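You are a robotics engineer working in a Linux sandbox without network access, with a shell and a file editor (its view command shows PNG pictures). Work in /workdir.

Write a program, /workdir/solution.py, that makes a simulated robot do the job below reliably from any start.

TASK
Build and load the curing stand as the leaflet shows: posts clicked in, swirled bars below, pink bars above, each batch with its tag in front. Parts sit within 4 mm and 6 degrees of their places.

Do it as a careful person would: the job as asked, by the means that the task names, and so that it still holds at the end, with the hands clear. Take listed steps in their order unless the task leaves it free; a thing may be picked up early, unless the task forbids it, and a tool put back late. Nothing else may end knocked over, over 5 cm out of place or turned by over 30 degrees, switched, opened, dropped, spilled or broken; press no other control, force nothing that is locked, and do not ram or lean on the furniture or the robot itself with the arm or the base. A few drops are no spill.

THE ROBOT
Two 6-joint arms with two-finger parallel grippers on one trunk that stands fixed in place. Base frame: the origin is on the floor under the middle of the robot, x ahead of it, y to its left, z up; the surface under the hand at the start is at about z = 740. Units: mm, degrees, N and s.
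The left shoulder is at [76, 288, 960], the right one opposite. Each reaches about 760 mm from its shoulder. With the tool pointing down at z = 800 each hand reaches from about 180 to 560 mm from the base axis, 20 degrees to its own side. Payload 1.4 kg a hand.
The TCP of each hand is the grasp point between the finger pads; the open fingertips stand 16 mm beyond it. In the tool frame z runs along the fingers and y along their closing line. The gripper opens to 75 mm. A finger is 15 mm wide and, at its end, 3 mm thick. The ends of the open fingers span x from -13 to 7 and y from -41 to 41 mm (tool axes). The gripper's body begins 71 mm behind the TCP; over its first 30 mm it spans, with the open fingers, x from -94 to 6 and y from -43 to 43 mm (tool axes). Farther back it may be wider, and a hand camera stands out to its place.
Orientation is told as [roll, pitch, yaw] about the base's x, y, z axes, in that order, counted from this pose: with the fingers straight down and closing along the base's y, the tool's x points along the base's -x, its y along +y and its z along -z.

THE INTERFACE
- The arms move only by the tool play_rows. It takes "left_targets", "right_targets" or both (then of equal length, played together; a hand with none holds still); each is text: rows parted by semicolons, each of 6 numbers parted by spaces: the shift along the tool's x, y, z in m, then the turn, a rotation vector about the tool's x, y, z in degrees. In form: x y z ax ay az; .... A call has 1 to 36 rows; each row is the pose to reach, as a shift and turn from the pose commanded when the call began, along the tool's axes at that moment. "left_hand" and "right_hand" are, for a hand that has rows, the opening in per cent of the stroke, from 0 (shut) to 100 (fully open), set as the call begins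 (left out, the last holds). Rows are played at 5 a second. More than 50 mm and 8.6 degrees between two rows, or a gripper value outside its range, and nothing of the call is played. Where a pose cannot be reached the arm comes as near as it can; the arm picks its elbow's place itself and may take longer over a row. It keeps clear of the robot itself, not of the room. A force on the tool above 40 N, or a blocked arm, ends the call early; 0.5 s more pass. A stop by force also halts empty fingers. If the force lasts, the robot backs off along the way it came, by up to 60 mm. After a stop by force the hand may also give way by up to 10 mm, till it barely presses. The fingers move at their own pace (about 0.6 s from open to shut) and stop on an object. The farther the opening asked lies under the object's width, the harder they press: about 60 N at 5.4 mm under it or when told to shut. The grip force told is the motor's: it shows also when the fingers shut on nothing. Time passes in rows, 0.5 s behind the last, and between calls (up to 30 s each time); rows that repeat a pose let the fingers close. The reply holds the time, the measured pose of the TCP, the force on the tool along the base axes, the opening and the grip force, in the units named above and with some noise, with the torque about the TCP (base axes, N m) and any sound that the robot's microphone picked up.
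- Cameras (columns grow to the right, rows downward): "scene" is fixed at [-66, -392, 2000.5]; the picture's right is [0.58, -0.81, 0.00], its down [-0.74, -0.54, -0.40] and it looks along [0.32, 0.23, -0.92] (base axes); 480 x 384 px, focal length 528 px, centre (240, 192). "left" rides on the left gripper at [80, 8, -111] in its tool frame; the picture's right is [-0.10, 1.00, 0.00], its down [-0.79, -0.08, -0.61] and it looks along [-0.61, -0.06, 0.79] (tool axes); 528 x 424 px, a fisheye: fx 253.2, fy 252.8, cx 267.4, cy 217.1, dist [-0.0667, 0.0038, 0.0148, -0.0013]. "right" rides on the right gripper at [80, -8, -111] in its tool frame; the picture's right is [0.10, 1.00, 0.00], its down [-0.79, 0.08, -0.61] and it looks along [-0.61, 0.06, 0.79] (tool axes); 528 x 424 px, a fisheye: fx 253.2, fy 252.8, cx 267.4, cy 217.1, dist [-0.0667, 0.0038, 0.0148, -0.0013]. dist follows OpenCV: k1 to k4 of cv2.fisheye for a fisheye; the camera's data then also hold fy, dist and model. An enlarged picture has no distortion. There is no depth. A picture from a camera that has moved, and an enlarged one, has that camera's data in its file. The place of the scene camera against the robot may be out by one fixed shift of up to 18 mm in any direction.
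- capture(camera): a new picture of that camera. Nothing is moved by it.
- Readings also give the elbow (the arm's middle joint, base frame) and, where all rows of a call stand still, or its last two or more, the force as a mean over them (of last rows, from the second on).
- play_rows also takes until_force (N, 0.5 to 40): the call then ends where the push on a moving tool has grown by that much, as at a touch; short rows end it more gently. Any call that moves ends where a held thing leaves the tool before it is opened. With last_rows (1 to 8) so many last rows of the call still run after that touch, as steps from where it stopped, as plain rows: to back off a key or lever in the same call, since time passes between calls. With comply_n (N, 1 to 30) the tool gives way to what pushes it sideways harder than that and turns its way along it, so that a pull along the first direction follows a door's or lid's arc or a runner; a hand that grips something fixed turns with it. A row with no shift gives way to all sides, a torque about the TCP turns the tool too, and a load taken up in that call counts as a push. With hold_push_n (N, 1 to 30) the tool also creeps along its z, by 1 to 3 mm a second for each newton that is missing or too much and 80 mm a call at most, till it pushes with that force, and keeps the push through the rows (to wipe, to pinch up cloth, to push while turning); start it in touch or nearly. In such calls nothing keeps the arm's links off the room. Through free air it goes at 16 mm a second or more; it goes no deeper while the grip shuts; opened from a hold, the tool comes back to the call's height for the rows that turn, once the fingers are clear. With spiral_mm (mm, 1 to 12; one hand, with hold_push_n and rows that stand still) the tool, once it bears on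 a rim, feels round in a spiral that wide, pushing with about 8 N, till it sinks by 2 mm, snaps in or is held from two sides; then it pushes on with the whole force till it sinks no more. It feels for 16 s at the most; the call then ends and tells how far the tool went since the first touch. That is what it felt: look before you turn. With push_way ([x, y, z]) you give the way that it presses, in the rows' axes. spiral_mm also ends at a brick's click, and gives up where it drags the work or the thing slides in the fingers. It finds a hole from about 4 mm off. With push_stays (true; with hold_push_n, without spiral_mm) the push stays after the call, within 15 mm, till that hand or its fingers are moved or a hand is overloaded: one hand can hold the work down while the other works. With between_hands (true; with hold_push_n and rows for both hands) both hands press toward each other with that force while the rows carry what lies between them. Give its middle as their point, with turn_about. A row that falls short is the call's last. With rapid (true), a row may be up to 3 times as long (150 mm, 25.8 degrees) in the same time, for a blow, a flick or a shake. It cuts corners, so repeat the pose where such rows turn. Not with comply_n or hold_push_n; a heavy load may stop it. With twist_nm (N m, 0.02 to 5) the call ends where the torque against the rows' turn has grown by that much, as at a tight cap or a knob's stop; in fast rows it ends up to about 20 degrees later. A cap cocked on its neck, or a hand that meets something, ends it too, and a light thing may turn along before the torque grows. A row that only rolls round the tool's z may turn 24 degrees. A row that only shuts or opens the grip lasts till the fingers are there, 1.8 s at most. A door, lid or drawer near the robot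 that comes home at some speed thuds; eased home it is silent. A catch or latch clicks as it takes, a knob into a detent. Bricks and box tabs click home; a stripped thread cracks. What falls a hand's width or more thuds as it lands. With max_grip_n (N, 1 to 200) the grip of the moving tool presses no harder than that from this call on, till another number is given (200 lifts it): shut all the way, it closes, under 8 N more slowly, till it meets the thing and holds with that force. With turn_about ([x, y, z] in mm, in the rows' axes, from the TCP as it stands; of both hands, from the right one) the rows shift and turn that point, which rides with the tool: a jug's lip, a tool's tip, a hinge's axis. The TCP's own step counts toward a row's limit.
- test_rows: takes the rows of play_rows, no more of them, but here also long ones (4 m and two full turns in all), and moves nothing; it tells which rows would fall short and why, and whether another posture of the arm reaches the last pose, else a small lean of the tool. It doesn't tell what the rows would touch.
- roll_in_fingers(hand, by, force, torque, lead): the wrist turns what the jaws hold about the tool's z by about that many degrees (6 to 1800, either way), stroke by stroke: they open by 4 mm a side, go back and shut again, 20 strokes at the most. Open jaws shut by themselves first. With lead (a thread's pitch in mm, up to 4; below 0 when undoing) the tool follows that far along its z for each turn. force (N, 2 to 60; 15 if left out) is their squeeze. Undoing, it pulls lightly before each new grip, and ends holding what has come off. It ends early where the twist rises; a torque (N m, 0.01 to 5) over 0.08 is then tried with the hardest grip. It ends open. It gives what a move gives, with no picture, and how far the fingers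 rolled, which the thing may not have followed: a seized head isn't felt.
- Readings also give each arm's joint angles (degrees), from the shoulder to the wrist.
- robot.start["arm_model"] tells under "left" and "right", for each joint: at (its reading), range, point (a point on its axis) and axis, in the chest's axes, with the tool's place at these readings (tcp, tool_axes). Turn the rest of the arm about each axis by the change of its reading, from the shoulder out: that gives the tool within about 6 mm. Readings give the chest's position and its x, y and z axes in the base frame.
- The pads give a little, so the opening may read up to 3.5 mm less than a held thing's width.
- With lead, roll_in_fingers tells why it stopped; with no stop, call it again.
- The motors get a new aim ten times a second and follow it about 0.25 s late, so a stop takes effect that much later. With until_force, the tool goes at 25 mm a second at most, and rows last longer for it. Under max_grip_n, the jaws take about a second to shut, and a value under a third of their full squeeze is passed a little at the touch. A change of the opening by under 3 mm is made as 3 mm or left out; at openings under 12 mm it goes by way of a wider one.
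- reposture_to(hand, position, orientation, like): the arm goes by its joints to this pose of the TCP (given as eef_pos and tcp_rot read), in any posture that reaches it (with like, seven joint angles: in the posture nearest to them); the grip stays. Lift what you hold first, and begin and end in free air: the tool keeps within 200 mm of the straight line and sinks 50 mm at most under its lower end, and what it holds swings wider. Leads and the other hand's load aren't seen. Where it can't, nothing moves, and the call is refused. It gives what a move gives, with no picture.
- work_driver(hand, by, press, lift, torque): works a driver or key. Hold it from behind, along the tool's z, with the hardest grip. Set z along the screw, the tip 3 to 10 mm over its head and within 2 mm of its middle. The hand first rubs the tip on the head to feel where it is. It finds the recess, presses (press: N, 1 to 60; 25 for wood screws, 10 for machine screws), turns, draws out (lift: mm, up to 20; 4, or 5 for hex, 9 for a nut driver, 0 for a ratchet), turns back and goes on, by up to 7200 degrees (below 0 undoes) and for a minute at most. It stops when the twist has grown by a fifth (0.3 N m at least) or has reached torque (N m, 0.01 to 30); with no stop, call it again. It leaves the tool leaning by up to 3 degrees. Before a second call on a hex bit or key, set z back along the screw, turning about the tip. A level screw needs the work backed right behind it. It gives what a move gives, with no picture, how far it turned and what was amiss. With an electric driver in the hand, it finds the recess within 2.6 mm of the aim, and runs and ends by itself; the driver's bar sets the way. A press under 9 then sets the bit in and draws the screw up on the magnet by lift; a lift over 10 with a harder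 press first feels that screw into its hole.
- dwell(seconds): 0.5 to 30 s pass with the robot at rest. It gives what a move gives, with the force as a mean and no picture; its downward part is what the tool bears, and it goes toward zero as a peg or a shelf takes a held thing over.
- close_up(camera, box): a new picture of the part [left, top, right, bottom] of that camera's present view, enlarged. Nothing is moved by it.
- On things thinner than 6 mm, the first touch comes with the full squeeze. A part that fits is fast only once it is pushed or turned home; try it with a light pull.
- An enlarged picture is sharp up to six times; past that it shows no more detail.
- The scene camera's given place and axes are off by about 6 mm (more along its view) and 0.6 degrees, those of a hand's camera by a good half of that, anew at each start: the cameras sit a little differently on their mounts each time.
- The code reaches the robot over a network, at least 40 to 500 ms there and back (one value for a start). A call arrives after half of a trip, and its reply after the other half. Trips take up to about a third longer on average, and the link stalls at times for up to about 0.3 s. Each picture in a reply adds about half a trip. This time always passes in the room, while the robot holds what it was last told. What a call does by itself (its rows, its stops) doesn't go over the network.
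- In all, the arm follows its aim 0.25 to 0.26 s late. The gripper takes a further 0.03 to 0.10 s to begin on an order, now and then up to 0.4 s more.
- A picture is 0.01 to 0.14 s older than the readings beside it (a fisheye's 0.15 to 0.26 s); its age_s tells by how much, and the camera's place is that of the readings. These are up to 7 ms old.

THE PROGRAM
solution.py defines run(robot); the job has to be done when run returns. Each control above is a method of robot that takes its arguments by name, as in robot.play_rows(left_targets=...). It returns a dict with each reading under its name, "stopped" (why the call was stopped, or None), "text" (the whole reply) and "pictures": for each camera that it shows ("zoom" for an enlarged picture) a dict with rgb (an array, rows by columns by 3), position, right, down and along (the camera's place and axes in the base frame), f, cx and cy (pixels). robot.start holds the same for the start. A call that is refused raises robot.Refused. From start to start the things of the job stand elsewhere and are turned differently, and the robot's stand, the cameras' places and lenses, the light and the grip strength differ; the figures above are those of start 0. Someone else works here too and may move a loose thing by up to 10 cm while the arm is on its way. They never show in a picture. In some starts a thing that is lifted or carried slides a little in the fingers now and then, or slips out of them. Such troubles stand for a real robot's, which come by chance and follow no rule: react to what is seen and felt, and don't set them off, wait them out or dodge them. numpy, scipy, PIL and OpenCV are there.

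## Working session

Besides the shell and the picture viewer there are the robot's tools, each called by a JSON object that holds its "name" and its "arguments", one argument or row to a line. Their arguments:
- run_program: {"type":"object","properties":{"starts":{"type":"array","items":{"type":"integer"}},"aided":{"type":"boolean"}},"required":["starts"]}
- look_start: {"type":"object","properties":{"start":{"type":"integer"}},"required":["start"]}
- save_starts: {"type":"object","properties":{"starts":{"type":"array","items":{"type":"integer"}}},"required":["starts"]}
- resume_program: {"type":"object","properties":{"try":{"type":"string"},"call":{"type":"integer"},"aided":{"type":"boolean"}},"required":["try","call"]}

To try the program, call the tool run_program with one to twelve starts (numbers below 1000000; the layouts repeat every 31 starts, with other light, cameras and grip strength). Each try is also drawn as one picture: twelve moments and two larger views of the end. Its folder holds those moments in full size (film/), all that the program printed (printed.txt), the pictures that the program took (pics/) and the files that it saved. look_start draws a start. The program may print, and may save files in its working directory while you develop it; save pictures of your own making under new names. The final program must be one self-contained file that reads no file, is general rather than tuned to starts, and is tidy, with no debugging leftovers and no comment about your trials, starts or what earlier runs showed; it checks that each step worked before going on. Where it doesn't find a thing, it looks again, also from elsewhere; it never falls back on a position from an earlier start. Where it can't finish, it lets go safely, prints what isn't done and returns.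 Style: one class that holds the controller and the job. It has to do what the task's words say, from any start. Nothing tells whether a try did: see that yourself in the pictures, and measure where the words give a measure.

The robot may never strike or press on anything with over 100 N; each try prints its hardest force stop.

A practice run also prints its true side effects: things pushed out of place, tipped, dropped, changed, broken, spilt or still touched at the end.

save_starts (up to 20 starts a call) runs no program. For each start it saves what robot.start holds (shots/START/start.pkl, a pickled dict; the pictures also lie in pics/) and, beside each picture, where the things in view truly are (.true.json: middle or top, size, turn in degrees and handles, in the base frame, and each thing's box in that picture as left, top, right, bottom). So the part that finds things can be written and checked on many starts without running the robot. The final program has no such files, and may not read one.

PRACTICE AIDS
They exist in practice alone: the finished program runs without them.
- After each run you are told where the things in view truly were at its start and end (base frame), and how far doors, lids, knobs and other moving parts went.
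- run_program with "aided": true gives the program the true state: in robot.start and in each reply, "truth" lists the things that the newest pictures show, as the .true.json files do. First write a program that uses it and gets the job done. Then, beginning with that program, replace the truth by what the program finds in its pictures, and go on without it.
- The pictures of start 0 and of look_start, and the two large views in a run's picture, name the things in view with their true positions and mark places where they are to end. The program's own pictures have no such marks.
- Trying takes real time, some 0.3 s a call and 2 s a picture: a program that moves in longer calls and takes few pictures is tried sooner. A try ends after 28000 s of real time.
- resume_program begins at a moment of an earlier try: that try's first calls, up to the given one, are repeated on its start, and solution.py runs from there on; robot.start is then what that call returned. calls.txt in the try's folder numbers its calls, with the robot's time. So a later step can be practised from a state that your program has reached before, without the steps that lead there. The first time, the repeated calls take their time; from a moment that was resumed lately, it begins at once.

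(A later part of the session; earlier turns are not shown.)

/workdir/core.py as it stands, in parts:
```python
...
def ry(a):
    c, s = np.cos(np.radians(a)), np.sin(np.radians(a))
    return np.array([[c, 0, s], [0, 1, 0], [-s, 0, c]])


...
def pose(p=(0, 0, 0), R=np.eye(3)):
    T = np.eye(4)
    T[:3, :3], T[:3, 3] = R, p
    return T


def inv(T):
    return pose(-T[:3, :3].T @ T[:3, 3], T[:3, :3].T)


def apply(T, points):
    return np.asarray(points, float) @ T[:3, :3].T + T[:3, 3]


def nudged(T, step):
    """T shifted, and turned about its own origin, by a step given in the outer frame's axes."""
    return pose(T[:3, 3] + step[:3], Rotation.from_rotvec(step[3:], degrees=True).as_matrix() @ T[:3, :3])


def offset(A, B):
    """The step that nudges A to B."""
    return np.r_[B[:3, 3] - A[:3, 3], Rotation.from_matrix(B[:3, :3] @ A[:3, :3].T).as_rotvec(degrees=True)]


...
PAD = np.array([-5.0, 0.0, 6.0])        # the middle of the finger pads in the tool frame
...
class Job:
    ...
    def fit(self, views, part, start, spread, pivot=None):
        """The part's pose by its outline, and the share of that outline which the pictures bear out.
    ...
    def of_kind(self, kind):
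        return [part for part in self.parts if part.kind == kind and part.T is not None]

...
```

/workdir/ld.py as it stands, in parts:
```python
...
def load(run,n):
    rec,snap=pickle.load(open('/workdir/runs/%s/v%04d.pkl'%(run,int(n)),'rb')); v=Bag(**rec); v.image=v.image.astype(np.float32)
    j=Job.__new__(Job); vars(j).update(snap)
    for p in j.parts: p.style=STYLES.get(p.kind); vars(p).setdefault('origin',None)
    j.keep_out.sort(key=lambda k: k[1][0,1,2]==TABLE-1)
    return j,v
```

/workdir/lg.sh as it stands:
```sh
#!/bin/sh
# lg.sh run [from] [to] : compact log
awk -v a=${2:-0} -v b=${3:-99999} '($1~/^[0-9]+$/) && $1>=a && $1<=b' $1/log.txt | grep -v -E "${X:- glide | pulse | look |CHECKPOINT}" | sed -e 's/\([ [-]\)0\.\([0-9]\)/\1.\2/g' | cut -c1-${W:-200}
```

View /workdir/v/m.jpg

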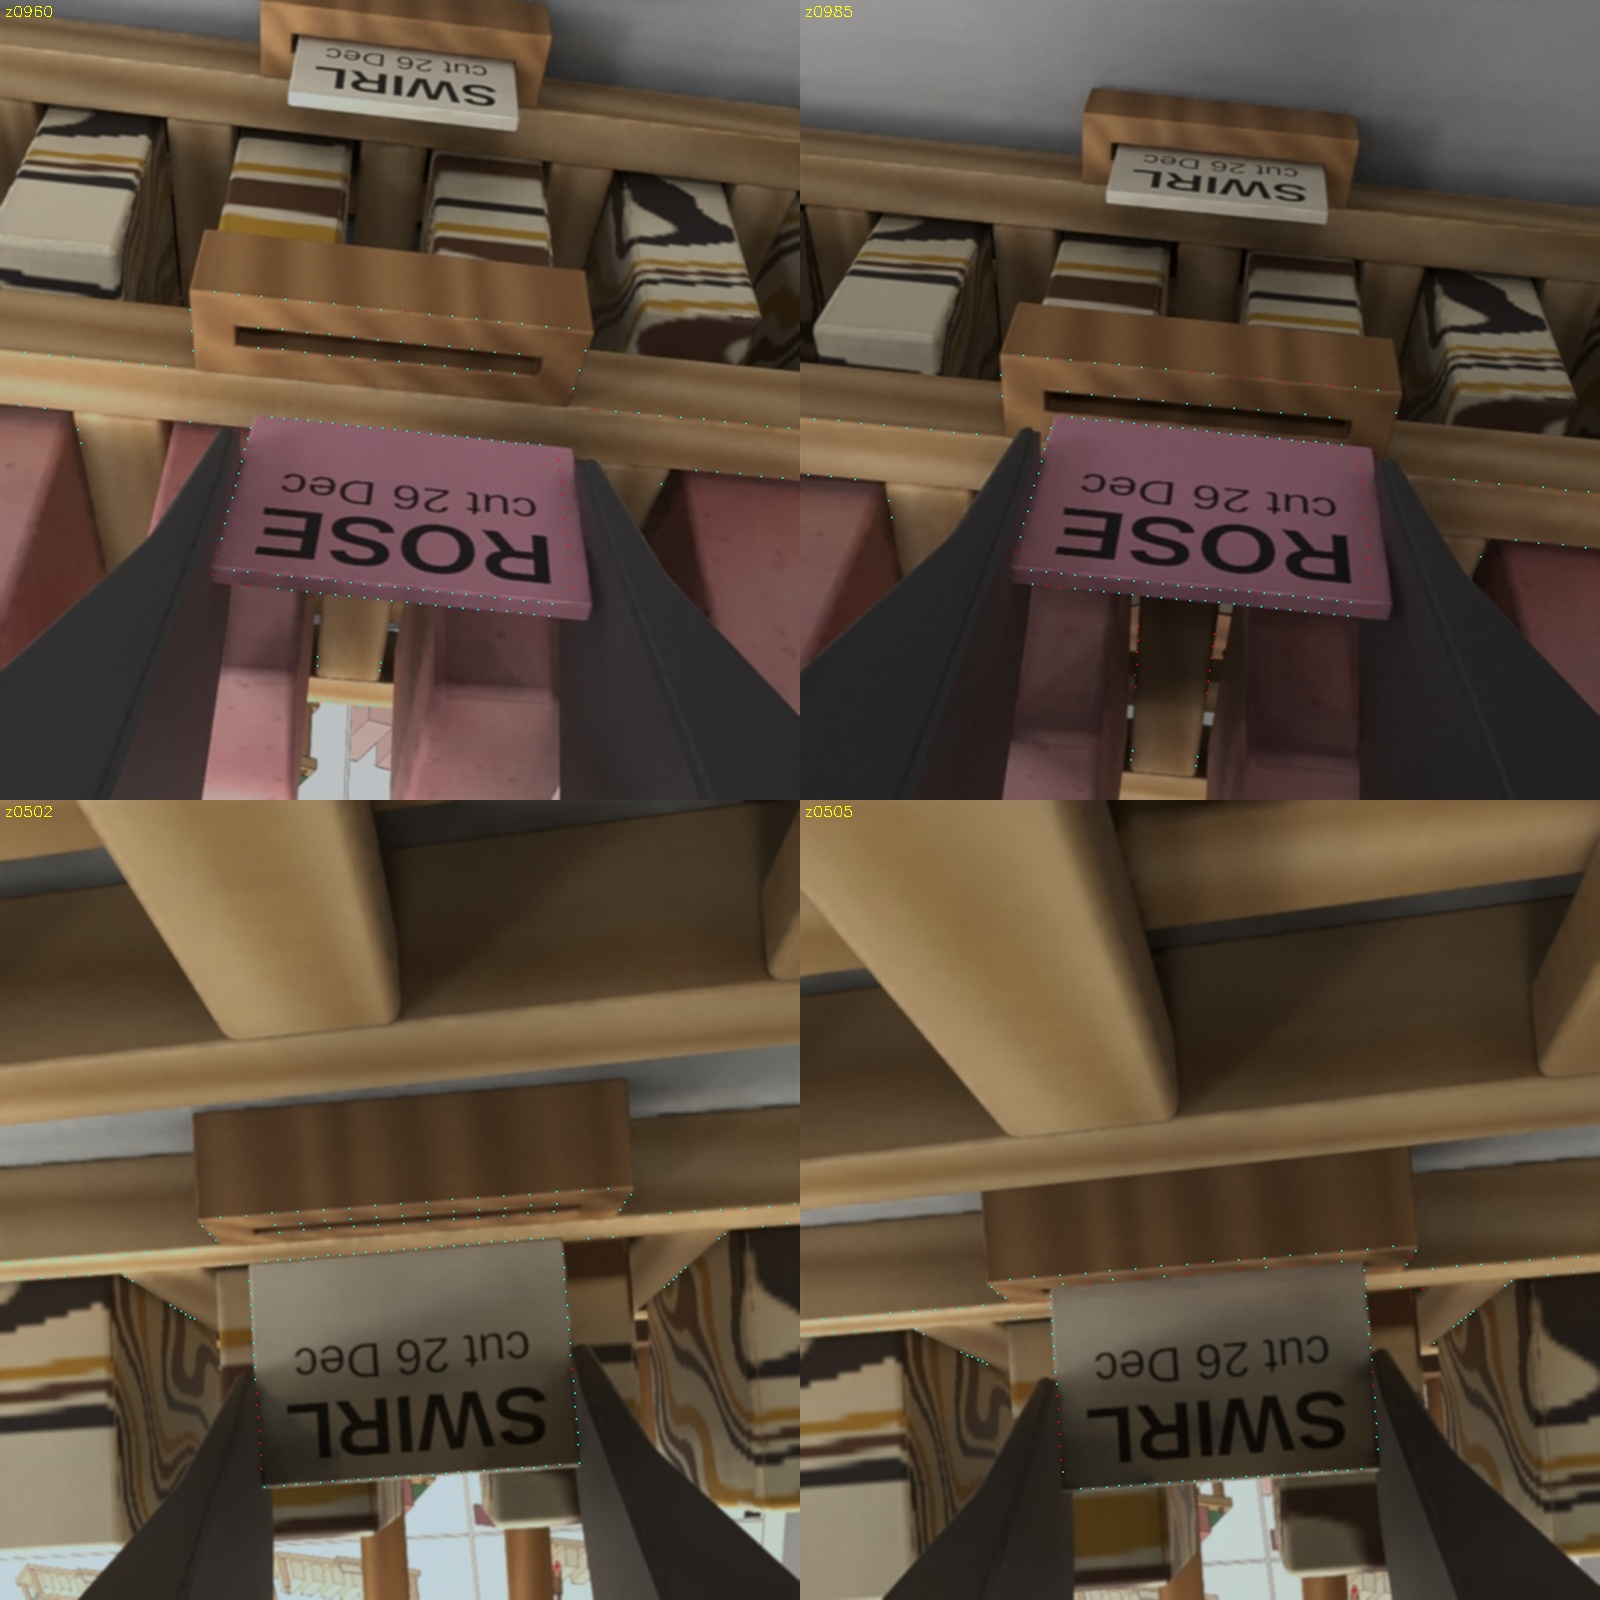

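```bash
cd /workdir && cat ld.py fb.py dev.py | head -150; sed -n 20,66p parts/c_seeing.py
```

```text
import sys,pickle; sys.path.insert(0,'/workdir')
import numpy as np,cv2,core
from core import *
np.set_printoptions(precision=2,suppress=True,linewidth=200)
def load(run,n):
    rec,snap=pickle.load(open('/workdir/runs/%s/v%04d.pkl'%(run,int(n)),'rb')); v=Bag(**rec); v.image=v.image.astype(np.float32)
    j=Job.__new__(Job); vars(j).update(snap)
    for p in j.parts: p.style=STYLES.get(p.kind); vars(p).setdefault('origin',None)
    j.keep_out.sort(key=lambda k: k[1][0,1,2]==TABLE-1)
    return j,v
import sys,pickle,time; sys.path.insert(0,'/workdir')
from ld import *
def ck(p):
    j=Job.__new__(Job); vars(j).update(pickle.load(open('/workdir/runs/'+p+'.pkl','rb'))); [(vars(p).setdefault('failed',[]),vars(p).setdefault('origin',None),setattr(p,'style',STYLES.get(p.kind))) for p in j.parts]; j.keep_out.sort(key=lambda k: k[1][0,1,2]==TABLE-1); return j
if __name__=='__main__':
  for p,kind in (('039_start99/ck0664_trouble','pink bar'),('039_start95/ck0164_swirled_bar','swirled bar')):
    j=ck(p); log=[]; j.note=lambda *w: log.append(w)
    bar=[b for b in j.of_kind(kind) if not b.done][0]; T0=bar.T.copy(); print(p,T0[:3,3],heading(T0))
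    for h in SIDE: print(h,offset(j.read_pose(h,pose(T0[:3,3],DOWN)),pose(T0[:3,3],DOWN)))
    for yaw in (-110,-90,-70):
        out=[]
        for x in (173,177,181,186):
            j.set_at(bar,j.table,pose((x,*T0[1:3,3]),rz(yaw))); t=time.time()
            pl=j.next_bar(j.green if kind=='pink bar' else j.bottom,kind)
            w=log[-1] if pl else None
            out.append('%d:'%x+('%s t%.0f l%d %s o%d s%.1f'%(w[3][0],w[8],w[10],w[12].round(),w[14],w[16]) if pl else 'NONE')+' (%.0fs)'%(time.time()-t))
        print(yaw,' | '.join(out),flush=True)
"""development wrapper: logs, overlays, checkpoints"""
import pickle,glob,time,os,traceback
import numpy as np
np.set_printoptions(precision=2,suppress=True,linewidth=220)
import core
from core import *
LOG=open('log.txt','w')
class Proxy:
    def __init__(s,r): s._r=r; s.n=0; s.start=r.start; s.Refused=r.Refused; s.truth=None
    def __getattr__(s,k):
        f=getattr(s._r,k)
        def g(**kw):
            s.n+=1; r=f(**kw)
            if 'truth' in r: s.truth=r['truth']
            return r
        return g
def fmt(x):
    if isinstance(x,dict): return ' '.join(f'{k[0]}{fmt(v)}' for k,v in x.items())
    if isinstance(x,(float,np.floating)): return '%.2f'%x
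    if isinstance(x,(np.ndarray,list,tuple)):
        try: return '['+' '.join('%.1f'%v if abs(v)>=3 else '%.2f'%v for v in np.ravel(x))+']'
        except Exception: return str(x)
    return str(x)
def draw(j,v,sc=2,extra=()):
    im=np.clip(v.image[:,:,::-1],0,255).astype(np.uint8); im=cv2.resize(im,None,fx=sc,fy=sc,interpolation=cv2.INTER_CUBIC)
    for p,T in [(p,j.pose_in(v,p)) for p in j.parts if p.T is not None]+list(extra):
        rows=j.showing(v,p,T)
        if not len(rows): continue
        w=borne_out(j.scan(v,rows,T,2)[0])
        for u,ww in zip(pixels_of(v,apply(T,rows[:,:3])),w):
            x,y=((u+.5)*sc).astype(int); im[max(y-1,0):y+1,max(x-1,0):x+1]=(255,0,0) if ww>.4 else (0,0,255)
    return im
class Dev(Job):
    def __init__(s,robot):
        s.pend=None; s.rec=[]
        super().__init__(Proxy(robot))
    def note(s,*w): print(s.robot.n,'%.0f'%s.reply['t'],*[fmt(x) for x in w],file=LOG,flush=True)
    def flush(s):
        if s.pend is not None:
            v,n=s.pend; s.pend=None
            cv2.imwrite('o%04d.jpg'%n,draw(s,v))
            rec=dict(vars(v)); rec['lens']={k:x for k,x in v.lens.items() if k!='rgb'}; rec['image']=np.clip(v.image,0,255).astype(np.uint8)
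            pickle.dump((rec,s.snapshot()),open('v%04d.pkl'%n,'wb'))
    def view_from(s,h,pic):
        s.flush(); v=super().view_from(h,pic); s.pend=(v,s.robot.n); return v
    def play(s,*a,**k):
        s.flush(); return super().play(*a,**k)
    def register(s,v,g=None,least=0.3):
        pre=s.true_pose(v.hand,v.read); super().register(v,g,least); s.note('look',v.hand,v.tool[:3,3],'jump',offset(pre,v.tool),v.support)
    def snapshot(s):
        d={k:v for k,v in vars(s).items() if k not in('robot','pend','rec')}; d['reply']={k:v for k,v in s.reply.items() if k!='pictures'}; return d
    def checkpoint(s,name):
        s.flush(); pickle.dump(s.snapshot(),open('ck%04d_%s.pkl'%(s.robot.n,name),'wb')); s.note('CHECKPOINT',name)
    @classmethod
    def restore(cls,robot,path):
        s=cls.__new__(cls); vars(s).update(pickle.load(open(path,'rb'))); s.pend=None; s.robot=Proxy(robot); s.defaults(); s.robot.n=int(os.path.basename(path)[2:6]); return s
    def zoomed(s,v,part,T,base,under):
        im=np.clip(v.image[:,:,::-1],0,255).astype(np.uint8).copy()
        for p,X in ((part,T),(base,under))[:2-(base is s.table)]:
            rows=s.showing(v,p,X)
            if len(rows):
                for u,w in zip(pixels_of(v,apply(X,rows[:,:3])),borne_out(s.scan(v,rows,X,2)[0])): im[int(u[1]+.5),int(u[0]+.5)]=(255,255,0) if w>.4 else (0,0,255)
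        cv2.imwrite('z%04d.png'%s.robot.n,im)
        rec=dict(vars(v)); rec['lens']={k:x for k,x in v.lens.items() if k!='rgb'}; rec['image']=np.clip(v.image,0,255).astype(np.uint8); rec['partT']=T; rec['under']=under
        pickle.dump((rec,s.snapshot()),open('v%04d.pkl'%s.robot.n,'wb'))
    def pulsed(s,h,q,step,pulse): s.note('  pulse',step,s.angles(h)-q)
    def defaults(s):
        for p in s.parts: vars(p).setdefault('failed',[]); vars(p).setdefault('origin',None); p.style=STYLES.get(p.kind)
        for k,v in dict(aim_doubt={hand: 4*LOST_AIM for hand in SIDE},stickiness={hand: np.array([0.15, 0.05, 0, 0, 0, 0]) for hand in SIDE}).items():
            if not hasattr(s,k): setattr(s,k,v)
def guarded(j,f):
    try: f()
    except Exception: traceback.print_exc(file=LOG); LOG.flush(); print(traceback.format_exc().split('\n')[-2][-150:])
    j.flush(); j.checkpoint('end')
_d=Dev.defaults
def defaults(s):
    _d(s); s.keep_out.sort(key=lambda k: k[1][0,1,2]==TABLE-1)
    for p in s.parts: p.origin=p.origin or (s.table,pose((0,0,30)))
Dev.defaults=defaults
#   height, force           where in its frame it is gripped, and how hard
#   clear, depth, room      how far the fingers rise to clear it, how deep it sits, the room wanted round the fingers
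#   slack                   the miss allowed over its seat
#   spread, play            how far it may be off when seen anew where it stood, and in the fingers
#   ahead, stride           how far it draws back toward the shoulder as it lands; the steps in which its seat is sought
#   narrow                  whether its seat takes enlarged pictures; in these it may be off by fine, or by one of the mixups
BAR_STYLE = Bag(width=28, weight=1.3, height=13, force=30, clear=42, depth=9, foot=BAR[2], room=4,
                slack=np.array([0.9, 0.7, 2.5, 1.5, 1.2, 0.6]), spread=np.array([2.5, 2.5, 0.75, 0.25, 0.25, 2]),
                play=np.array([2, 0.4, 3, 0.4, 2.5, 0.4]), ahead=1.8, stride=(2.0, 1.2, 1.2), narrow=False)
TAG_STYLE = Bag(width=50, weight=0, height=13, force=15, clear=34, depth=12, foot=TAG[2], room=2.5,
                slack=np.array([0.3, 0.35, 2.5, 1.5, 1.5, 0.5]), spread=np.array([1.5, 1.5, 0.3, 0.3, 2, 1.5]),
                play=np.array([0.03, 0.4, 3, 1.5, 2.5, 0.4]), ahead=0.5, stride=(0.35, 0.5, 1.0),
                fine=np.array([0.03, 0.3, 0.3, 1.5, 1, 1.5]), mixups=[(0, 0, 2.3), (0, 0, -2.3)], narrow=True)
FACE_STYLE = Bag(**{**vars(TAG_STYLE), 'width': 3, 'force': 10, 'room': 4})      # a tag held by its faces, not by its edges
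FLAT_STYLE = Bag(**{**vars(BAR_STYLE), 'width': 60, 'height': 8, 'clear': 45, 'foot': BAR[1]})
TALL_STYLE = Bag(**{**vars(BAR_STYLE), 'height': 24, 'clear': 45, 'foot': BAR[0]})
SHELF_STYLE = Bag(width=16, weight=2.0, height=14, force=200, clear=30, depth=PEG_UP, foot=0, room=1.5,
                  slack=np.array([0.45, 0.45, 2.5, 0.6, 1.2, 0.2]), spread=None,
                  play=np.array([2, 0.5, 2.5, 1, 2.5, 0.5]), ahead=0, stride=(0.6, 0.8, 0.25), narrow=False)
POST_STYLE = Bag(width=16, weight=0.15, height=POST_BODY - 18, force=200, clear=60, depth=PEG_DOWN, foot=PEG_DOWN, room=4,
                 slack=np.array([0.6, 0.5, 2.5, 1.5, 1.5, 4]), spread=np.array([1.0, 1.0, 0.2, 0.1, 0.1, 0.01]),
                 play=np.array([0.03, 0.4, 3, 0.3, 0.25, 0.01]), ahead=0, stride=(0.7, 0.9, 0),
                 fine=np.array([0.03, 0.3, 0.3, 0.3, 0.25, 0.01]), mixups=[(0, 0, 0), (5, 0, 0), (-5, 0, 0)], narrow=True)
STYLES = {**{posture + soap: style for soap in SOAPS for posture, style in zip(POSTURES, (BAR_STYLE, FLAT_STYLE, TALL_STYLE))},
          'swirl tag': TAG_STYLE, 'rose tag': TAG_STYLE, 'post': POST_STYLE,
          'bottom shelf': SHELF_STYLE, 'green shelf': SHELF_STYLE}
# The share of its outline that has to be borne out for a part to count as seen.
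PROOF = {'swirled bar': 0.7, 'pink bar': 0.66, 'swirl tag': 0.7, 'rose tag': 0.66, 'post': 0.55,
         'bottom shelf': 0.66, 'green shelf': 0.66}
PARTS = {'swirled bar': 6, 'swirl tag': 1, 'post': 4, 'green shelf': 1, 'pink bar': 6, 'rose tag': 1}
BATCH = dict(zip(SIDE, SOAPS))
# What a plan is asked for, in turn: so much room to spare, with grasps that are so awkward.
DEMANDS = (8, 0), (5, 0), (2.5, 0), (4, 1), (2, 1), (2, 2), (0.5, 0), (0.5, 1), (0.5, 2)
OPENINGS = np.array([8, 10, 13, 16, 20, 24])            # beyond a part's width
GRASP_SLACK = np.array([1.0, 1.0, 2.0, 1.5, 1.5, 1.2])
POST_LEAN, POST_SHORT = 15.0, 0.8       # a post lands leaning ahead by this angle, this far short of the hole's middle
# Where a seat is sought, in strides along x, along y and round z.
SEARCH = np.array([(0, 0, 0), (1, 0, 0), (-1, 0, 0), (0, 0, 1), (0, 0, -1), (2, 0, 0), (-2, 0, 0), (0, 1, 0), (0, -1, 0),
                   (1, -1, 1), (-1, 1, -1), (1, 1, -1), (-1, -1, 1)])
CAGE = 7.0              # an opening within which a tag is free but cannot topple
HOVER = 4.0             # height over a seat's mouth at which a part is lined up


class Trouble(Exception):
    """A step did not work out; missing is the part, if any, that has to be looked for."""

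    def __init__(self, message, missing=None):
```

```bash
cd /workdir && sed -n 66,345p parts/c_seeing.py
```

```text
    def __init__(self, message, missing=None):
        super().__init__(message)
        self.missing = missing


class Job:
    def __init__(self, robot):
        self.robot, self.reply = robot, robot.start
        self.aim = {hand: self.reading(hand) for hand in SIDE}
        self.nominal_mount = {hand: inv(self.reading(hand)) @ self.camera_pose(robot.start['pictures'][hand])
                              for hand in SIDE}
        self.mount = dict(self.nominal_mount)
        self.last_look = dict(self.aim)
        self.aim_doubt = {hand: LOST_AIM for hand in SIDE}
        self.stickiness = {hand: np.array([0.2, 0.05, 0, 0, 0, 0.05]) for hand in SIDE}
        self.parts, self.task = [], Bag(hand='right')
        self.bottom, self.green, self.rack = self.marks = [
            self.new_part(kind) for kind in ('bottom shelf', 'green shelf', 'rack')]
        self.table = Bag(T=None, number=len(self.marks))
        self.cov = np.diag(np.r_[ARM_SPREAD, ARM_SPREAD, np.zeros(6 * len(self.marks) + 6)] ** 2)
        self.state = np.zeros(len(self.cov))
        self.keep_out = [(np.eye(4), np.array([((0, -2000, 0), (2000, 2000, TABLE - 1))]))]

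    def new_part(self, kind, T=None):
        """T is the part's pose, grip its pose in the hand that holds it, seat its pose on the base that carries it.

        Its origin is the base and seat that it was taken from; failed lists the grasps that did not work."""
        self.parts.append(Bag(kind=kind, style=STYLES.get(kind), T=T, hand=None, grip=None, base=None, seat=None,
                              origin=None, stripes=None, failed=[], done=False, number=len(self.parts)))
        return self.parts[-1]

    # ------------------------------------------------------------ where the hands truly are

    def reading(self, hand):
        turn = Rotation.from_euler('xyz', self.reply[hand + '_tcp_rot'], degrees=True).as_matrix()
        return pose(self.reply[hand + '_eef_pos'], turn @ DOWN)

    def angles(self, hand):
        swing, lift, _, elbow, pitch, sway, roll = self.reply[hand + '_joint angles']
        return np.array([-SIDE[hand] * swing, lift, elbow, pitch, SIDE[hand] * (sway - 90), SIDE[hand] * roll])

    def opening(self, hand):
        return self.reply[hand + '_opening']

    @staticmethod
    def camera_pose(picture):
        u, _, vt = np.linalg.svd(np.c_[picture['right'], picture['down'], picture['along']])
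        return pose(picture['position'], u @ vt)

    def arm_states(self, hand):
        return np.arange(ARM_STATES) + ARM_STATES * (hand == 'right')

    def mark_states(self, mark):
        return np.arange(6) + 2 * ARM_STATES + 6 * mark.number

    def error_rows(self, hand, read):
        """The matrix that turns the filter's state into the step from a read pose to the true one."""
        J = chain(hand, joints(hand, read))[1]
        reach = (np.hypot(*(read[:2, 3] - shoulder(hand)[:2])) - 400) / 150
        rows = np.zeros((6, len(self.state)))
        rows[:, self.arm_states(hand)] = np.c_[J, J[:, 1:4] * reach, J[:, 1:4] * (read[2, 3] - 900) / 100,
                                               np.eye(6)[:, :3], np.eye(6)[:, 3:] @ read[:3, :3], np.eye(6)]
        return rows

    def true_pose(self, hand, read=None):
        read = self.reading(hand) if read is None else read
        return nudged(read, self.error_rows(hand, read) @ self.state)

    def read_pose(self, hand, T):
        """What the arm reads when the tool is truly at T."""
        read = T
        for _ in range(3):
            read = nudged(read, offset(self.true_pose(hand, read), T))
        return read

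    def doubt(self, mark, spread, afresh=False):
        """Widens the filter's doubt about a landmark's pose; afresh drops all it knew of it."""
        k = self.mark_states(mark)
        if afresh:
            self.cov[k], self.cov[:, k] = 0, 0
        self.cov[k, k] += np.asarray(spread) ** 2

    def pin_table(self):
        """Gives the table the frame of the bottom shelf as it lies now, so that what is learnt later moves both alike."""
        source = np.arange(len(self.state))
        source[self.mark_states(self.table)] = self.mark_states(self.bottom)
        self.table.T, self.cov = self.bottom.T, self.cov[np.ix_(source, source)]

    # ------------------------------------------------------------ seeing

    def view_from(self, hand, picture):
        gains = white_balance(picture['rgb'])
        return Bag(hand=hand, read=self.reading(hand), tool=self.true_pose(hand), mount=self.mount[hand], gains=gains,
                   opening=self.opening(hand), image=softened(picture['rgb']) * gains, lens=picture)

    def enlarged(self, view, point):
        """The view's surroundings of a point, three times as large."""
        u, v = (int(n) for n in np.clip(pixels_of(view, point), 88, np.array(view.image.shape[1::-1]) - 88))
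        picture = self.robot.close_up(camera=view.hand, box=[u - 88, v - 88, u + 88, v + 88])['pictures']['zoom']
        mount = view.mount @ pose(R=(inv(self.camera_pose(view.lens)) @ self.camera_pose(picture))[:3, :3])
        return Bag(**{**vars(view), 'mount': mount, 'image': softened(picture['rgb']) * view.gains, 'lens': picture})

    def capture(self, hand):
        return self.view_from(hand, self.robot.capture(camera=hand)['pictures'][hand])

    def look(self, hand):
        """A registered view; one that shows nothing as expected is taken again once the arm has had time to settle."""
        view = self.capture(hand)
        self.register(view)
        if max(view.support.values(), default=0) < 0.6:
            self.reply = self.robot.dwell(seconds=1)
            view = self.capture(hand)
            self.register(view)
        return view

    def calibrate(self, views):
        """Finds where a camera sits on its hand from the outline of the fingers; gives the share of it that is borne out."""
        nominal = mount = self.nominal_mount[views[0].hand]
        for reach in (30, 7, 5, 3, 2, 2, 2):
            bare = [Bag(image=view.image, lens=view.lens, tool=np.eye(4), mount=mount) for view in views]
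            steps, J = map(np.concatenate, zip(*(self.scan(b, placed(inv(mount), finger_outline(view.opening)), mount, reach)
                                                 for b, view in zip(bare, views))))
            if mount is nominal:
                mount = nudged(mount, consensus(steps, -J, MOUNT_DOUBT))
            else:
                mount = nudged(mount, improvement(steps, -J, np.linalg.inv(MOUNT_DOUBT), offset(nominal, mount))[0])
        self.mount[views[0].hand] = mount
        for view in views:
            view.mount = mount
        return borne_out(steps).mean()

    def pose_in(self, view, part):
        if part.hand is None:
            return part.T
        return (view.tool if part.hand == view.hand else self.true_pose(part.hand)) @ part.grip

    def clear_sight(self, view, points, own=None, behind=0.0):
        """Which points show in the view, not hidden by the hand, the trunk or a part other than own."""
        eye = (view.tool @ view.mount)[:3, 3]
        clear = in_picture(view, points)
        between_fingers = own and own.hand and own.style is TAG_STYLE
        covers = [(view.tool, hand_boxes(view.opening), -1.0 if between_fingers else 1.5), (view.tool @ inv(view.read), TRUNK, 0)]
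        covers += [(self.pose_in(view, part), BOXES[part.kind], 1.5) for part in self.parts
                   if part is not own and part.T is not None and own is not False]
        for T, boxes, grow in covers:
            back = inv(T)
            clear[clear] = ~crosses(apply(back, points[clear]), apply(back, eye), boxes, grow, behind)
        return clear

    def showing(self, view, part, T):
        """The samples of a part's outline, in its own frame, that the view shows with the part at T."""
        eye = apply(inv(T), (view.tool @ view.mount)[:3, 3])
        rows = outline(part.kind, eye, view.lens.get('model') != 'fisheye')
        if part.stripes is not None:
            rows = np.r_[rows[np.abs(rows[:, 4]) < 0.5], part.stripes]
        if part.kind != 'post':
            rows = rows[~crosses(rows[:, :3], eye, BOXES[part.kind], -0.5)]
        return rows[self.clear_sight(view, apply(T, rows[:, :3]), part, 3.0)]

    def find_foot(self, view, bar):
        """Corrects the grip of a bar that still stands on the table: its near end begins at the outermost edge."""
        T, (x, _, z) = view.tool @ bar.grip, BAR
        T[2, 3] = TABLE + np.abs(T[2, :3]) @ BAR
        edge = line((-x, -10, -z), (-x, 10, -z), (-1, 0, -1), ANY, 1)
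        steps, J = self.scan(self.enlarged(view, apply(T, (-x, 0, -z))), edge, T, 27)
        peak = peaks(np.median(steps, 0)[None])[0]
        pixels = (np.nonzero(peak >= min(8, peak.max()))[0][-1] - len(peak) // 2) / 2
        shift = pixels / (J[:, :3].mean(0) @ T[:3, 0])
        self.note('foot', T[2, 3] - (view.tool @ bar.grip)[2, 3], shift)
        bar.grip = inv(view.tool) @ T @ pose((shift if abs(shift) < 5 else 0, 0, 0))

    def learn_stripes(self, view, bar):
        """Takes the stripes of a held bar as its outline, in place of the cross edges that they look like."""
        T, (x, _, z), rows = view.tool @ bar.grip, BAR, []
        for y, sense in product((-9, -3, 3, 9), (-1, 1)):
            rows += [line((-x, y, 2 - z), (-x, y, z - 3), (0, 0, sense), BRIGHT, 0.4),
                     line((3 - x, y, z), (x - 3, y, z), (sense, 0, 0), BRIGHT, 0.5)]
        rows = np.vstack(rows)
        rows[:, 3:6] = 0, 1, 0
        steps = self.scan(view, rows, T, 1)[0]
        rows = rows[(steps.argmax(1) == 3) & (steps[:, 3] > 8) & self.clear_sight(view, apply(T, rows[:, :3]), bar)]
        bar.stripes = rows if len(rows) > 20 else None

    @staticmethod
    def scan(view, rows, T, reach):
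        """The colour steps across outline samples placed at T, and their pixels' gradients for a step of T."""
        rows = placed(T, rows)
        steps, gradient = edge_steps(view, rows, reach)
        return steps, lever(rows[:, :3], T[:3, 3], gradient)

    def fit(self, views, part, start, spread, pivot=None):
        """The part's pose by its outline, and the share of that outline which the pictures bear out.

        The spread tells how far it may be from start, along its own axes and turned about its origin or a pivot."""
        root = np.kron(np.eye(2), start[:3, :3]) * spread
        if pivot is not None:
            root[:3, 3:] = np.radians(np.cross(root[3:, 3:].T, start[:3, 3] - pivot)).T
        T, support, cov = start, 0.0, root @ root.T
        for k, reach in enumerate(REACHES):
            if k in (0, 1, 3):
                shown = [(view, rows) for view in views for rows in [self.showing(view, part, T)] if len(rows)]
            if sum(len(rows) for _, rows in shown) < 12:
                return start, 0.0
            steps, J = map(np.concatenate, zip(*(self.scan(view, rows, T, reach) for view, rows in shown)))
            if k == 0:
                T = nudged(T, consensus(steps, J, cov))
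            else:
                T = nudged(T, improvement(steps, J, np.linalg.inv(cov), offset(start, T))[0])
                support = borne_out(steps).mean()
        return T, support

    def top_view(self, view, grid):
        """The view laid onto a grid of points, and where the hand and the picture's rim leave it clear."""
        coarse = grid[::2, ::2]
        clear = self.clear_sight(view, coarse.reshape(-1, 3), False).reshape(coarse.shape[:2]).astype(np.uint8)
        return (cv2.GaussianBlur(sample(view.image, pixels_of(view, grid)), (0, 0), 0.6),
                cv2.erode(clear, None).repeat(2, 0).repeat(2, 1)[:len(grid), :grid.shape[1]])

    def search(self, views, kind, start, span, turns, count=1):
        """The likeliest poses of a level part within span (x, y) of start, by the outline of its top."""
        rows = placed(pose(R=start[:3, :3]), outline(kind, start[2, :3] * 1e5 + 1e-3))
        rows = rows[rows[:, 2] > rows[:, 2].max() - 2]
        of_wood = kind in SHELF_OUTLINE or kind == 'rack'
        radius = int(np.linalg.norm(rows[:, :2], axis=1).max() / MAP_STEP) + 5
        xs, ys = (np.arange(-n, n + 1) * MAP_STEP for n in np.array(span) // MAP_STEP + radius)
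        grid = np.stack(np.meshgrid(xs, ys, [rows[:, 2].mean()], indexing='ij'), -1)[:, :, 0] + start[:3, 3]
        edges, seen, tint = 0, 1e-3, np.ones(grid.shape[:2])
        for view in views:
            top, clear = self.top_view(view, grid)
            slope = np.gradient(top, axis=0) + 1j * np.gradient(top, axis=1)
            if of_wood:
                step = -slope @ rows[0, 9:12]
            else:
                step = (slope ** 2).mean(2) + 1.5 * (slope[..., 0] - slope[..., 2]) ** 2
                tint = np.minimum(tint, np.where(clear, unlike_table(top), 1))
            weight = clear * unit((view.tool @ view.mount)[:3, 3] - grid)[..., 2] ** 4
            edges, seen = edges + weight * step / (np.abs(step) + (12 if of_wood else 30)), seen + weight
        edges, tint = edges / seen, cv2.morphologyEx(tint, cv2.MORPH_CLOSE, np.ones((5, 5)))
        field = cv2.GaussianBlur(np.dstack([edges.real, edges.imag, tint * (seen > 2e-3)]).astype(np.float32), (0, 0), 0.8)
        scores = []
        for turn in turns:
            turned = placed(pose(R=rz(turn)), rows)
            out = unit(turned[:, 6:8])
            way = (out @ [1, 1j]) ** (1 if of_wood else 2)
            kernel = np.zeros((2 * radius + 1, 2 * radius + 1, 3), np.float32)
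            filled = np.array([0, 0, 0 if of_wood else 1.5])
            for shift, value in ((0, np.c_[way.real, way.imag, 0 * way.real]), (-3, filled), (4, -filled)):
                np.add.at(kernel, tuple(np.round((turned[:, :2] + shift * out).T / MAP_STEP).astype(int) + radius), value)
            scores.append(cv2.matchTemplate(field, kernel, cv2.TM_CCORR))
        best, which, poses = np.max(scores, 0), np.argmax(scores, 0), []
        for _ in range(count):
            i, j = np.unravel_index(best.argmax(), best.shape)
            poses.append(nudged(start, np.r_[xs[i + radius], ys[j + radius], 0, 0, 0, turns[which[i, j]]]))
            best[max(i - 4, 0):i + 5, max(j - 4, 0):j + 5] = -np.inf
        return poses

    def register(self, view, guesses=None, least=0.3):
        """Fits the landmarks in a view and updates the filter with those of which the least share is borne out."""
        hand, near = view.hand, self.arm_states(view.hand)[-6:]
        keep = np.exp(-np.linalg.norm(offset(self.last_look[hand], view.read) * [1, 1, 1, 3, 3, 3]) / 120 - 0.03)
        self.last_look[hand] = view.read
        self.state[near] *= keep
        self.cov[near] *= keep
        self.cov[:, near] *= keep
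        self.cov[near, near] += (1 - keep ** 2) * ARM_SPREAD[-6:] ** 2
        marks = [mark for mark in self.marks if mark.T is not None and mark.hand is None]
        for mark in marks:
            self.doubt(mark, (0.05 if mark is self.rack else 0.15) * LYING)
        match = self.agree(view, marks, guesses or {}, least)
        if max(match.support, default=0) < 0.7 and not guesses:
            self.cov[near, near] += ASTRAY ** 2
            wide = self.agree(view, marks, {}, 0.85)
            if wide.marks:
                match = wide
            else:
                self.cov[near, near] -= ASTRAY ** 2
        if not match.marks:
            bars = [part for part in self.parts if part.base is self.table and part.T is not None and 'bar' in part.kind]
            bars.sort(key=lambda bar: -len(self.showing(view, bar, bar.T)))
            match = self.agree(view, bars[:3], {}, 0.55)
```

```bash
cd /workdir && cat > t201.py <<'E'
from ld import *
R='066_start201'
for n in (960,985):
    j,v=load(R,n); tag=j.of_kind('rose tag')[0]
    plan=j.task; nominal=v.tool@inv(plan.grasp); pad=apply(v.tool,PAD)
    print(n,'believed',offset(nominal,v.partT), 'opening',v.opening)
    res=[]
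    for dx,dz,p in product((0,-5,-10,-15),(0,6,12,18),(0,-12,12)):
        s=nudged(nominal,np.r_[nominal[:3,:3]@(dx,0,dz),0,0,0])@pose(R=ry(p))
        T,sup=j.fit([v],tag,s,np.array([3,1,3,1.5,6,1.5]))
        res.append((sup,offset(nominal,T)))
    res.sort(key=lambda r:-r[0])
    for r in res[:6]: print('%.2f'%r[0],r[1])
j,v=load(R,949); tag=j.of_kind('rose tag')[0]; print(tag.T, v.tool)
res=[]
for dx,dz,p in product((0,-5,-10,-15,5,10),(0,6,12,18,-6,-12),(0,)):
    s=nudged(tag.T,np.r_[dx,0,dz,0,0,0])
    T,sup=j.fit([v],tag,s,np.array([3,1,3,1.5,6,1.5]))
    res.append((sup,offset(tag.T,T)))
res.sort(key=lambda r:-r[0])
for r in res[:6]: print('%.2f'%r[0],r[1])
E
python3 t201.py; grep -E "^ *(94[7-9]|95[0-9]|96[01]) " runs/066_start201/calls.txt | cut -c1-420
```

```text
960 believed [ 1.47 -0.55  6.64  2.   -8.43  0.76] opening 50.1
0.90 [ -3.9    0.36  11.23   1.92 -10.98   0.75]
0.90 [ -3.7    0.39  11.06   1.89 -10.89   0.72]
0.90 [ -3.71   0.39  11.07   1.88 -10.9    0.7 ]
0.90 [ -3.81   0.37  11.15   1.91 -10.94   0.74]
0.90 [ -3.81   0.37  11.15   1.9  -10.93   0.73]
0.90 [ -3.86   0.36  11.19   1.91 -10.97   0.74]
985 believed [ 2.13 -0.52  6.58  2.45 -8.66  1.28] opening 49.9
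0.91 [ -2.11   0.81  11.37   1.34 -10.9    0.6 ]
0.91 [ -2.13   0.81  11.39   1.34 -10.92   0.59]
0.90 [ -2.04   0.83  11.29   1.27 -10.87   0.54]
0.90 [ -1.91   0.85  11.14   1.18 -10.79   0.46]
0.90 [ -1.99   0.83  11.24   1.23 -10.83   0.5 ]
0.86 [ -4.35   0.2   13.83   1.39 -12.01   0.74]
[[  1.     0.     0.04 329.35]
 [ -0.     1.    -0.   149.65]
 [ -0.04   0.     1.   758.52]
 [  0.     0.     0.     1.  ]] [[ -0.97   0.     0.26 317.54]
 [  0.03   0.99   0.1  148.76]
 [ -0.26   0.1   -0.96 810.27]
 [  0.     0.     0.     1.  ]]
1.00 [-2.32 -0.25  2.76  0.39 -1.04 -0.11]
1.00 [-2.65 -0.29  3.17  0.4  -1.21 -0.2 ]
1.00 [-3.04 -0.33  3.62  0.35 -1.43 -0.27]
1.00 [-3.47 -0.38  4.13  0.22 -1.63 -0.43]
1.00 [-1.79 -0.18  2.14  0.51 -0.74  0.04]
1.00 [-1.17 -0.14  1.42  0.56 -0.4   0.15]
947 1504.6 s capture
948 1513.5 s play_rows
949 1513.6 s capture
950 1515.0 s play_rows
951 1516.3 s play_rows
952 1517.5 s play_rows
953 1518.7 s play_rows
954 1520.0 s play_rows
955 1522.4 s play_rows
956 1525.8 s play_rows
957 1528.1 s play_rows
958 1534.2 s play_rows
959 1534.4 s capture
960 1534.7 s close_up
961 1537.6 s play_rows
```

```bash
cd /workdir && cat > tgrip.py <<'E'
import glob,re
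import numpy as np
from collections import Counter
out=[]
for f in sorted(glob.glob('runs/0[4-6]*/log.txt')):
    last=None; n=0
    for l in open(f):
        w=l.split()
        if len(w)>2 and w[2]=='closed': n=0
        m=re.match(r'(\d+) \d+ grip (.*?) \[(.*?)\] (\S+)',l)
        if m:
            n+=1
            v=np.array(m[3].split(),float)
            if n<=2 and (abs(v[2])>4.5 or np.abs(v[3:]).max()>6): out.append((m[2],f[5:-8],m[1],n,v,m[4]))
np.set_printoptions(precision=1,suppress=True)
print(len(out),Counter((o[0],int(np.sign(o[4][2]))) for o in out))
for o in sorted(out,key=lambda o:o[0]):
    if 'tag' in o[0] or o[4][2]>3: print(*o)
E
python3 tgrip.py | head -90
```

```text
69 Counter({('pink bar', -1): 28, ('swirled bar', -1): 25, ('swirl tag', -1): 5, ('green shelf', -1): 4, ('pink bar', 1): 3, ('swirl tag', 1): 2, ('rose tag', 1): 2})
pink bar 051_start159 459 1 [-0.1  0.1  4.9  0.4 -1.2  0. ] 1.00
pink bar 064_start190 622 1 [ 2.8 -0.3  5.  -0.2 -0.7  0. ] 0.91
pink bar 064_start51 675 1 [ 1.1 -0.2  4.7  0.1 -0.4  0.1] 0.98
rose tag 052_start133 717 1 [ 0.4  0.1  6.4  0.8 -2.1  0. ] 0.88
rose tag 066_start201 959 1 [ 1.6 -0.5  6.6  0.5 -7.4 -0.1] 0.69
swirl tag 045_start43 226 1 [-0.4 -0.1 -4.7  0.1  2.1 -0. ] 0.95
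swirl tag 049_start133 233 1 [-1.6  0.1  0.2  0.8  6.7 -0.1] 0.98
swirl tag 051_start139 223 1 [  3.2  -0.1   0.8   2.8 -17.3  -1.2] 0.83
swirl tag 058_start186 289 1 [-1.2 -0.1 -2.3  1.4  9.6  0.1] 0.88
swirl tag 058_start186 292 2 [-0.2 -0.1 -5.4  0.2  1.1  0. ] 0.78
swirl tag 064_start189 214 1 [-1.5 -0.  -1.6  0.9  6.3 -0.2] 0.95
swirl tag 064_start53 271 1 [-0.8 -0.  -6.3  0.2  3.6 -0.1] 0.90
```

```bash
cd /workdir && X=" pulse |CHECKPOINT" W=250 sh lg.sh runs/066_start201 207 345
```

```text
207 396 glide left [.25 .24 .61 .00 -.20 -.00] q [-30.5 48.8 67.7 51.0 7.5 28.1] [.01 .19 -.24 .29 -.08 .05] [.00 -1.00 -1.00 1.00 .00 .00]
208 396 look left [479.0 27.4 839.3] jump [-.32 -.90 -.17 -.03 .00 -.09] b0.97 r1.00
208 396 result swirled bar [-1.41 -1.02 .02 .18 -.56 -.36] .96
208 396 plan swirl tag 19 left turn 0 0 tilt 30.00 lean -3 at [.00 .00 13.0] open 58 spare 2 [3.3 2.24] J3 33.47
209 400 glide left [9.7 -3.7 13.8 -1.25 -1.93 -.08] q [-22.5 71.0 33.5 51.7 4.6 16.4] [-.18 -.64 3.9 -.85 .45 .09] [1.00 1.00 -1.00 -1.00 -1.00 -1.00]
210 400 look left [611.9 42.7 828.8] jump [.69 .42 .52 .01 .12 .06] 
212 402 look left [602.7 44.9 822.5] jump [-7.2 .81 -1.96 -.10 .37 -.46] b1.00 r0.99
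212 402 follow swirl tag 19 [-2.01 .35 -.29 -.27 -2.00 .56] .96
223 416 trim left 3.3z* 6.2x* 2.8z* 4.6z* 2.1x* 1.6z* 5.4x* 1.7z* 1.6z* 1.5z* 1.6x* .5x [-.74 -.65 -.82 .12 .28 -.09] st [.24 -.18 -.13 .08 -.19 -.05]
224 416 look left [603.2 43.3 813.7] jump [2.11 .16 1.41 .02 -.24 -.03] b1.00 r1.00
224 416 follow swirl tag 19 [-.19 -.24 .16 .10 .57 -.43] .85
224 416 poise [-1.59 .40 -.34 -.22 -2.52 .92]
227 420 trim left 1.9x* 1.8x* 1.8x* .9x [-1.36 -.60 -1.45 -.51 -1.50 .03] st [.26 -.40 -.40 -.10 -.14 -.01]
228 420 look left [603.2 41.5 813.0] jump [-1.10 -.12 -.32 -.04 -.08 -.02] b1.00 r0.99
228 420 follow swirl tag 19 [-.03 -.27 .08 .06 .39 -.21] .96
228 420 poise [-2.66 .10 -.76 -.61 -1.38 -.08]
239 435 trim left 2.8x* 5.0x* 6.3x* 3.4z* 2.3z* 2.2x* 4.2x* 1.4x* 3.1x* 3.5x* 2.7x* 1.0y [-.28 1.46 2.27 -.64 -1.70 .07] st [.23 -.30 -.10 -.30 -.09 -.01]
240 435 look left [607.0 41.9 817.1] jump [.45 -.22 .06 .02 .00 .01] 
242 437 look left [588.5 50.2 811.2] jump [-16.3 7.1 -3.4 .03 -.16 .04] b1.00 r0.99
242 437 follow swirl tag 19 [-2.00 .36 -.25 -.19 -1.46 .31] .96
242 437 poise [-15.1 8.4 -2.04 -.17 .59 -.39]
243 441 STOP stopped in row 14 (left hand): the force on the tool passed its limit at 40 N (the readings are from after the stop); the commanded pose is now the measured one [] 57.70
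243 441 glide left [-.68 -.49 10.0 -.22 -.56 .01] q [-22.5 74.5 33.7 46.9 4.6 16.3] [.06 2.24 -2.37 .83 -.00 -.04] [.00 1.00 1.00 -1.00 .00 .00]
243 441 BLOCKED [-15.7 7.8 10.1 -.44 .03 -.38]
244 447 glide left [-18.3 8.3 -4.2 .15 .40 .06] q [-23.1 80.8 13.8 60.2 5.5 16.9] [-.04 5.6 -11.7 5.6 -.04 -.09] [-1.00 -1.00 -1.00 1.00 1.00 1.00]
246 449 SHORT 3 ['n: row 1 (row 1: the arm is stretched; short by 5.0 mm and .0 degrees)']
266 474 trim left 12.2x* 8.1x* 18.9x* 12.3x* 7.4x* 5.8x* 5.0z* 3.5x* 4.9x* 5.8x* 4.3x* 6.3x* 10.4x* 3.1x* 4.9x* 3.9x* 4.2z* 11.1x* 1.7x* 4.3z* [-11.2 5.7 -13.4 .00 -.39 -.08] st [.22 -.40 -.33 -.40 -.09 -.04]
267 474 look left [595.2 42.9 801.1] jump [2.99 -1.35 .57 .02 .02 .01] 
269 476 look left [606.2 37.8 823.3] jump [3.9 -1.75 .74 .03 .03 .01] 
269 476 follow swirl tag 19 [-4.7 .46 -.30 -.49 -2.61 1.96] .56
269 476 follow swirl tag 19 [-4.8 .19 -.30 -.62 -2.99 3.3] .56
269 476 TROUBLE the swirl tag is not where it was
270 482 glide left [-5.8 4.6 -7.8 1.05 1.52 -.09] q [-32.5 31.2 82.7 32.0 -2.19 -.98] [-.11 -.23 -.81 -.88 .01 .22] [-1.00 -1.00 1.00 -1.00 -1.00 -1.00]
271 482 look left [481.5 -2.41 921.3] jump [13.8 -3.3 .63 .29 .18 .18] b1.00 g1.00 r0.86
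271 482 refind rack 1.00 [.49 -1.09 .02 .87 1.50 -.00]
271 482 look left [481.4 -2.51 921.5] jump [-.10 -.08 .23 .03 -.06 -.04] b1.00 g1.00 r1.00
271 482 plan swirl tag 19 left turn 0 0 tilt 32.50 lean -3 at [.00 .00 13.0] open 58 spare 2 [3.3 2.35] J3 36.38
273 489 glide left [12.1 -5.5 15.7 -.87 -2.49 .06] q [-22.9 69.9 36.4 47.1 4.7 15.5] [.09 -1.69 6.3 -1.92 -.15 -.05] [1.00 1.00 -1.00 -1.00 1.00 -1.00]
274 489 look left [615.8 30.7 830.9] jump [-3.8 -3.7 1.31 -.38 .25 -.65] r0.99
274 489 follow swirl tag 19 [2.35 -1.55 .32 .35 1.95 -.61] .93
274 489 plan swirl tag 19 left turn 0 0 tilt 35.00 lean -6 at [.00 .00 13.0] open 60 spare .50 [3.4 2.45] J3 35.49
275 494 glide left [2.36 -2.99 3.0 -.52 -.33 -.16] q [-21.8 70.7 35.5 45.8 2.39 16.1] [.08 -.68 1.89 -.69 .39 -.08] [1.00 1.00 -1.00 -1.00 -1.00 1.00]
276 494 look left [613.6 35.6 816.4] jump [-1.47 .79 -.24 .16 -.23 .07] b1.00 r0.99
276 494 follow swirl tag 19 [.60 -1.50 .05 .13 .72 .10] .98
282 502 trim left 2.5x* 1.6x* 1.0z* 1.0z* 1.0z* 1.4y .7z [-.05 -.39 2.27 .30 .37 -.08] st [.22 -.40 -.21 -.00 -.01 -.14]
283 502 look left [614.1 36.8 816.5] jump [3.4 -.32 1.37 .00 -.18 .04] b1.00 r0.99
283 502 follow swirl tag 19 [.15 -1.64 .12 .16 .95 -.29] .97
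283 502 poise [3.0 .01 3.2 .28 -.03 .41]
288 508 trim left 2.5x* 1.0z* 1.5x* 1.7x* 1.1x .9x [1.39 -.47 2.74 -.20 .00 .10] st [.22 -.40 -.10 .06 -.15 -.06]
289 508 look left [613.7 35.1 816.2] jump [1.68 -1.25 .30 -.03 -.06 .07] b1.00 r0.99
289 508 follow swirl tag 19 [.29 -1.44 .12 .18 1.06 -.21] .97
289 508 poise [2.52 -1.66 2.91 -.25 -.14 .06]
290 510 trim left 2.1x* 1.0x [1.48 -.67 1.12 -.12 .13 .12] st [.22 -.36 -.00 .06 -.15 -.06]
291 510 look left [612.4 35.9 814.3] jump [.24 -.41 .00 -.01 -.08 .03] b1.00 r0.99
291 510 follow swirl tag 19 [-3.6 -.82 -.41 -.40 -2.66 .70] .75
291 510 follow swirl tag 19 [-2.42 -1.05 -.98 -.23 -3.7 1.70] .79
291 510 poise [6.2 -1.65 2.08 .43 3.8 -.78]
292 513 glide left [-.68 -.65 .89 .11 .11 -.06] q [-22.1 69.5 46.8 35.4 2.49 16.7] [.14 -.04 .27 -.44 -.11 .02] [.00 1.00 1.00 -1.00 .00 .00]
297 519 trim left 7.4x* 8.1x* 7.9x* 7.9x* 7.3x* [6.6 -3.4 .76 .48 1.22 -.26] st [.10 -.21 .01 -.19 -.32 -.01]
297 519 at grasp [5.3 -3.3 .32 .57 1.20 -.25]
298 521 closed 50.80 9.80
299 524 glide left [-.05 -.13 -1.10 .17 .32 .09] q [-22.6 60.8 60.4 27.0 4.3 17.1] [.06 -.55 .85 -.75 -.09 -.09] [-1.00 -1.00 1.00 -1.00 .00 1.00]
300 531 glide left [-1.75 -.68 .45 .12 .11 .03] q [-48.7 50.3 77.2 34.2 22.8 43.1] [.21 .07 .04 -.27 -.08 -.28] [-1.00 1.00 1.00 -1.00 1.00 1.00]
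301 531 look left [414.6 -86.0 796.8] jump [2.42 7.1 -3.6 -.01 .32 .31] b0.89 g0.88
301 531 grip swirl tag [-.88 .18 1.13 1.44 4.0 .03] .90
302 531 close [-.02 -.50 .12 1.13 -.05 2.14] [-.10 .04 .12] .73
302 531 miss [3.6 -7.9 -6.4 -2.43 -4.5 -2.54]
303 535 glide left [-1.87 2.61 -2.12 .38 .49 -.23] q [-49.8 46.8 85.1 24.4 24.0 41.0] [-.13 .03 -.58 .06 .21 .33] [-1.00 -1.00 1.00 -1.00 1.00 -1.00]
304 535 look left [411.3 -86.9 796.1] jump [-.61 1.91 -.35 .16 -.02 .04] b0.89 g1.00
304 535 grip swirl tag [-.13 .04 -.04 .27 .63 .12] .85
305 535 close [.06 -.22 .51 .45 -.26 1.31] [-.46 .65 .07] .75
305 535 miss [3.5 -5.3 -4.5 -1.39 -.78 -1.21]
311 543 trim left 15.0y* 10.5y* 3.4y 1.1x 1.3y 1.3x .9x [.53 -.53 .65 .25 .17 .00] st [.10 -.18 -.11 -.16 -.11 -.14]
312 543 look left [412.4 -91.5 793.5] jump [-.98 -.85 .65 -.17 -.06 -.16] b0.87 g1.00
312 543 grip swirl tag [-.13 .13 -.46 .09 .70 .09] .86
313 543 close [.07 -.09 .16 .39 -.31 1.04] [.36 .02 -.01] .72
313 543 miss [1.78 -.16 -1.43 -.60 -.53 -.94]
328 562 trim left 5.9x 4.5x 3.5x 3.2x 3.5x 2.9y 4.6x* 5.9y 1.0y 1.6x 1.8x 1.4y 1.8x 1.2x 1.7x 1.0x [-.08 -.82 .72 .72 .01 -.24] st [.10 -.14 -.01 .31 -.09 .05]
329 562 look left [413.5 -91.3 792.8] jump [.01 .34 -.13 .03 .01 .09] b0.86 g1.00
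329 562 grip swirl tag [-.03 .06 -.22 -.23 .17 .05] .86
330 562 close [.09 -.04 .14 .12 -.44 -.12] [.24 -.17 .11] .75
330 562 miss [-.12 -.10 -.38 -.69 .23 .19]
332 565 grip swirl tag [-.11 .04 -.01 .14 .55 .02] .83
333 565 close [.18 .04 -.02 -.43 -.87 -.83] [.22 .28 -.42] .72
333 565 in [1.08 -1.14 1.57 .46 -.84 -.80] seen [.90 -1.23 2.07 .24 -.76 -.86] [-5.0 6.5 5.6]
335 567 grip swirl tag [-.11 -.00 .02 .14 .55 .06] .82
336 567 close [.11 .04 -.08 -.36 -.50 -.72] [.15 .18 -.26] .72
336 567 in [1.38 -1.11 1.64 .22 -.89 -1.45] seen [1.32 -1.15 2.03 .05 -.76 -1.49] [-3.4 3.1 5.7]
338 570 look left [414.6 -92.1 794.7] jump [-.11 -.16 -.06 .09 .02 -.08] b0.88 g1.00
338 570 grip swirl tag [-1.26 .53 1.08 .03 5.2 -.06] .93
339 570 close [-.11 .25 .26 -.23 .61 -1.00] [.23 -.08 .12] .83
339 570 miss [-.66 .83 -2.51 .79 -5.2 2.16]
```

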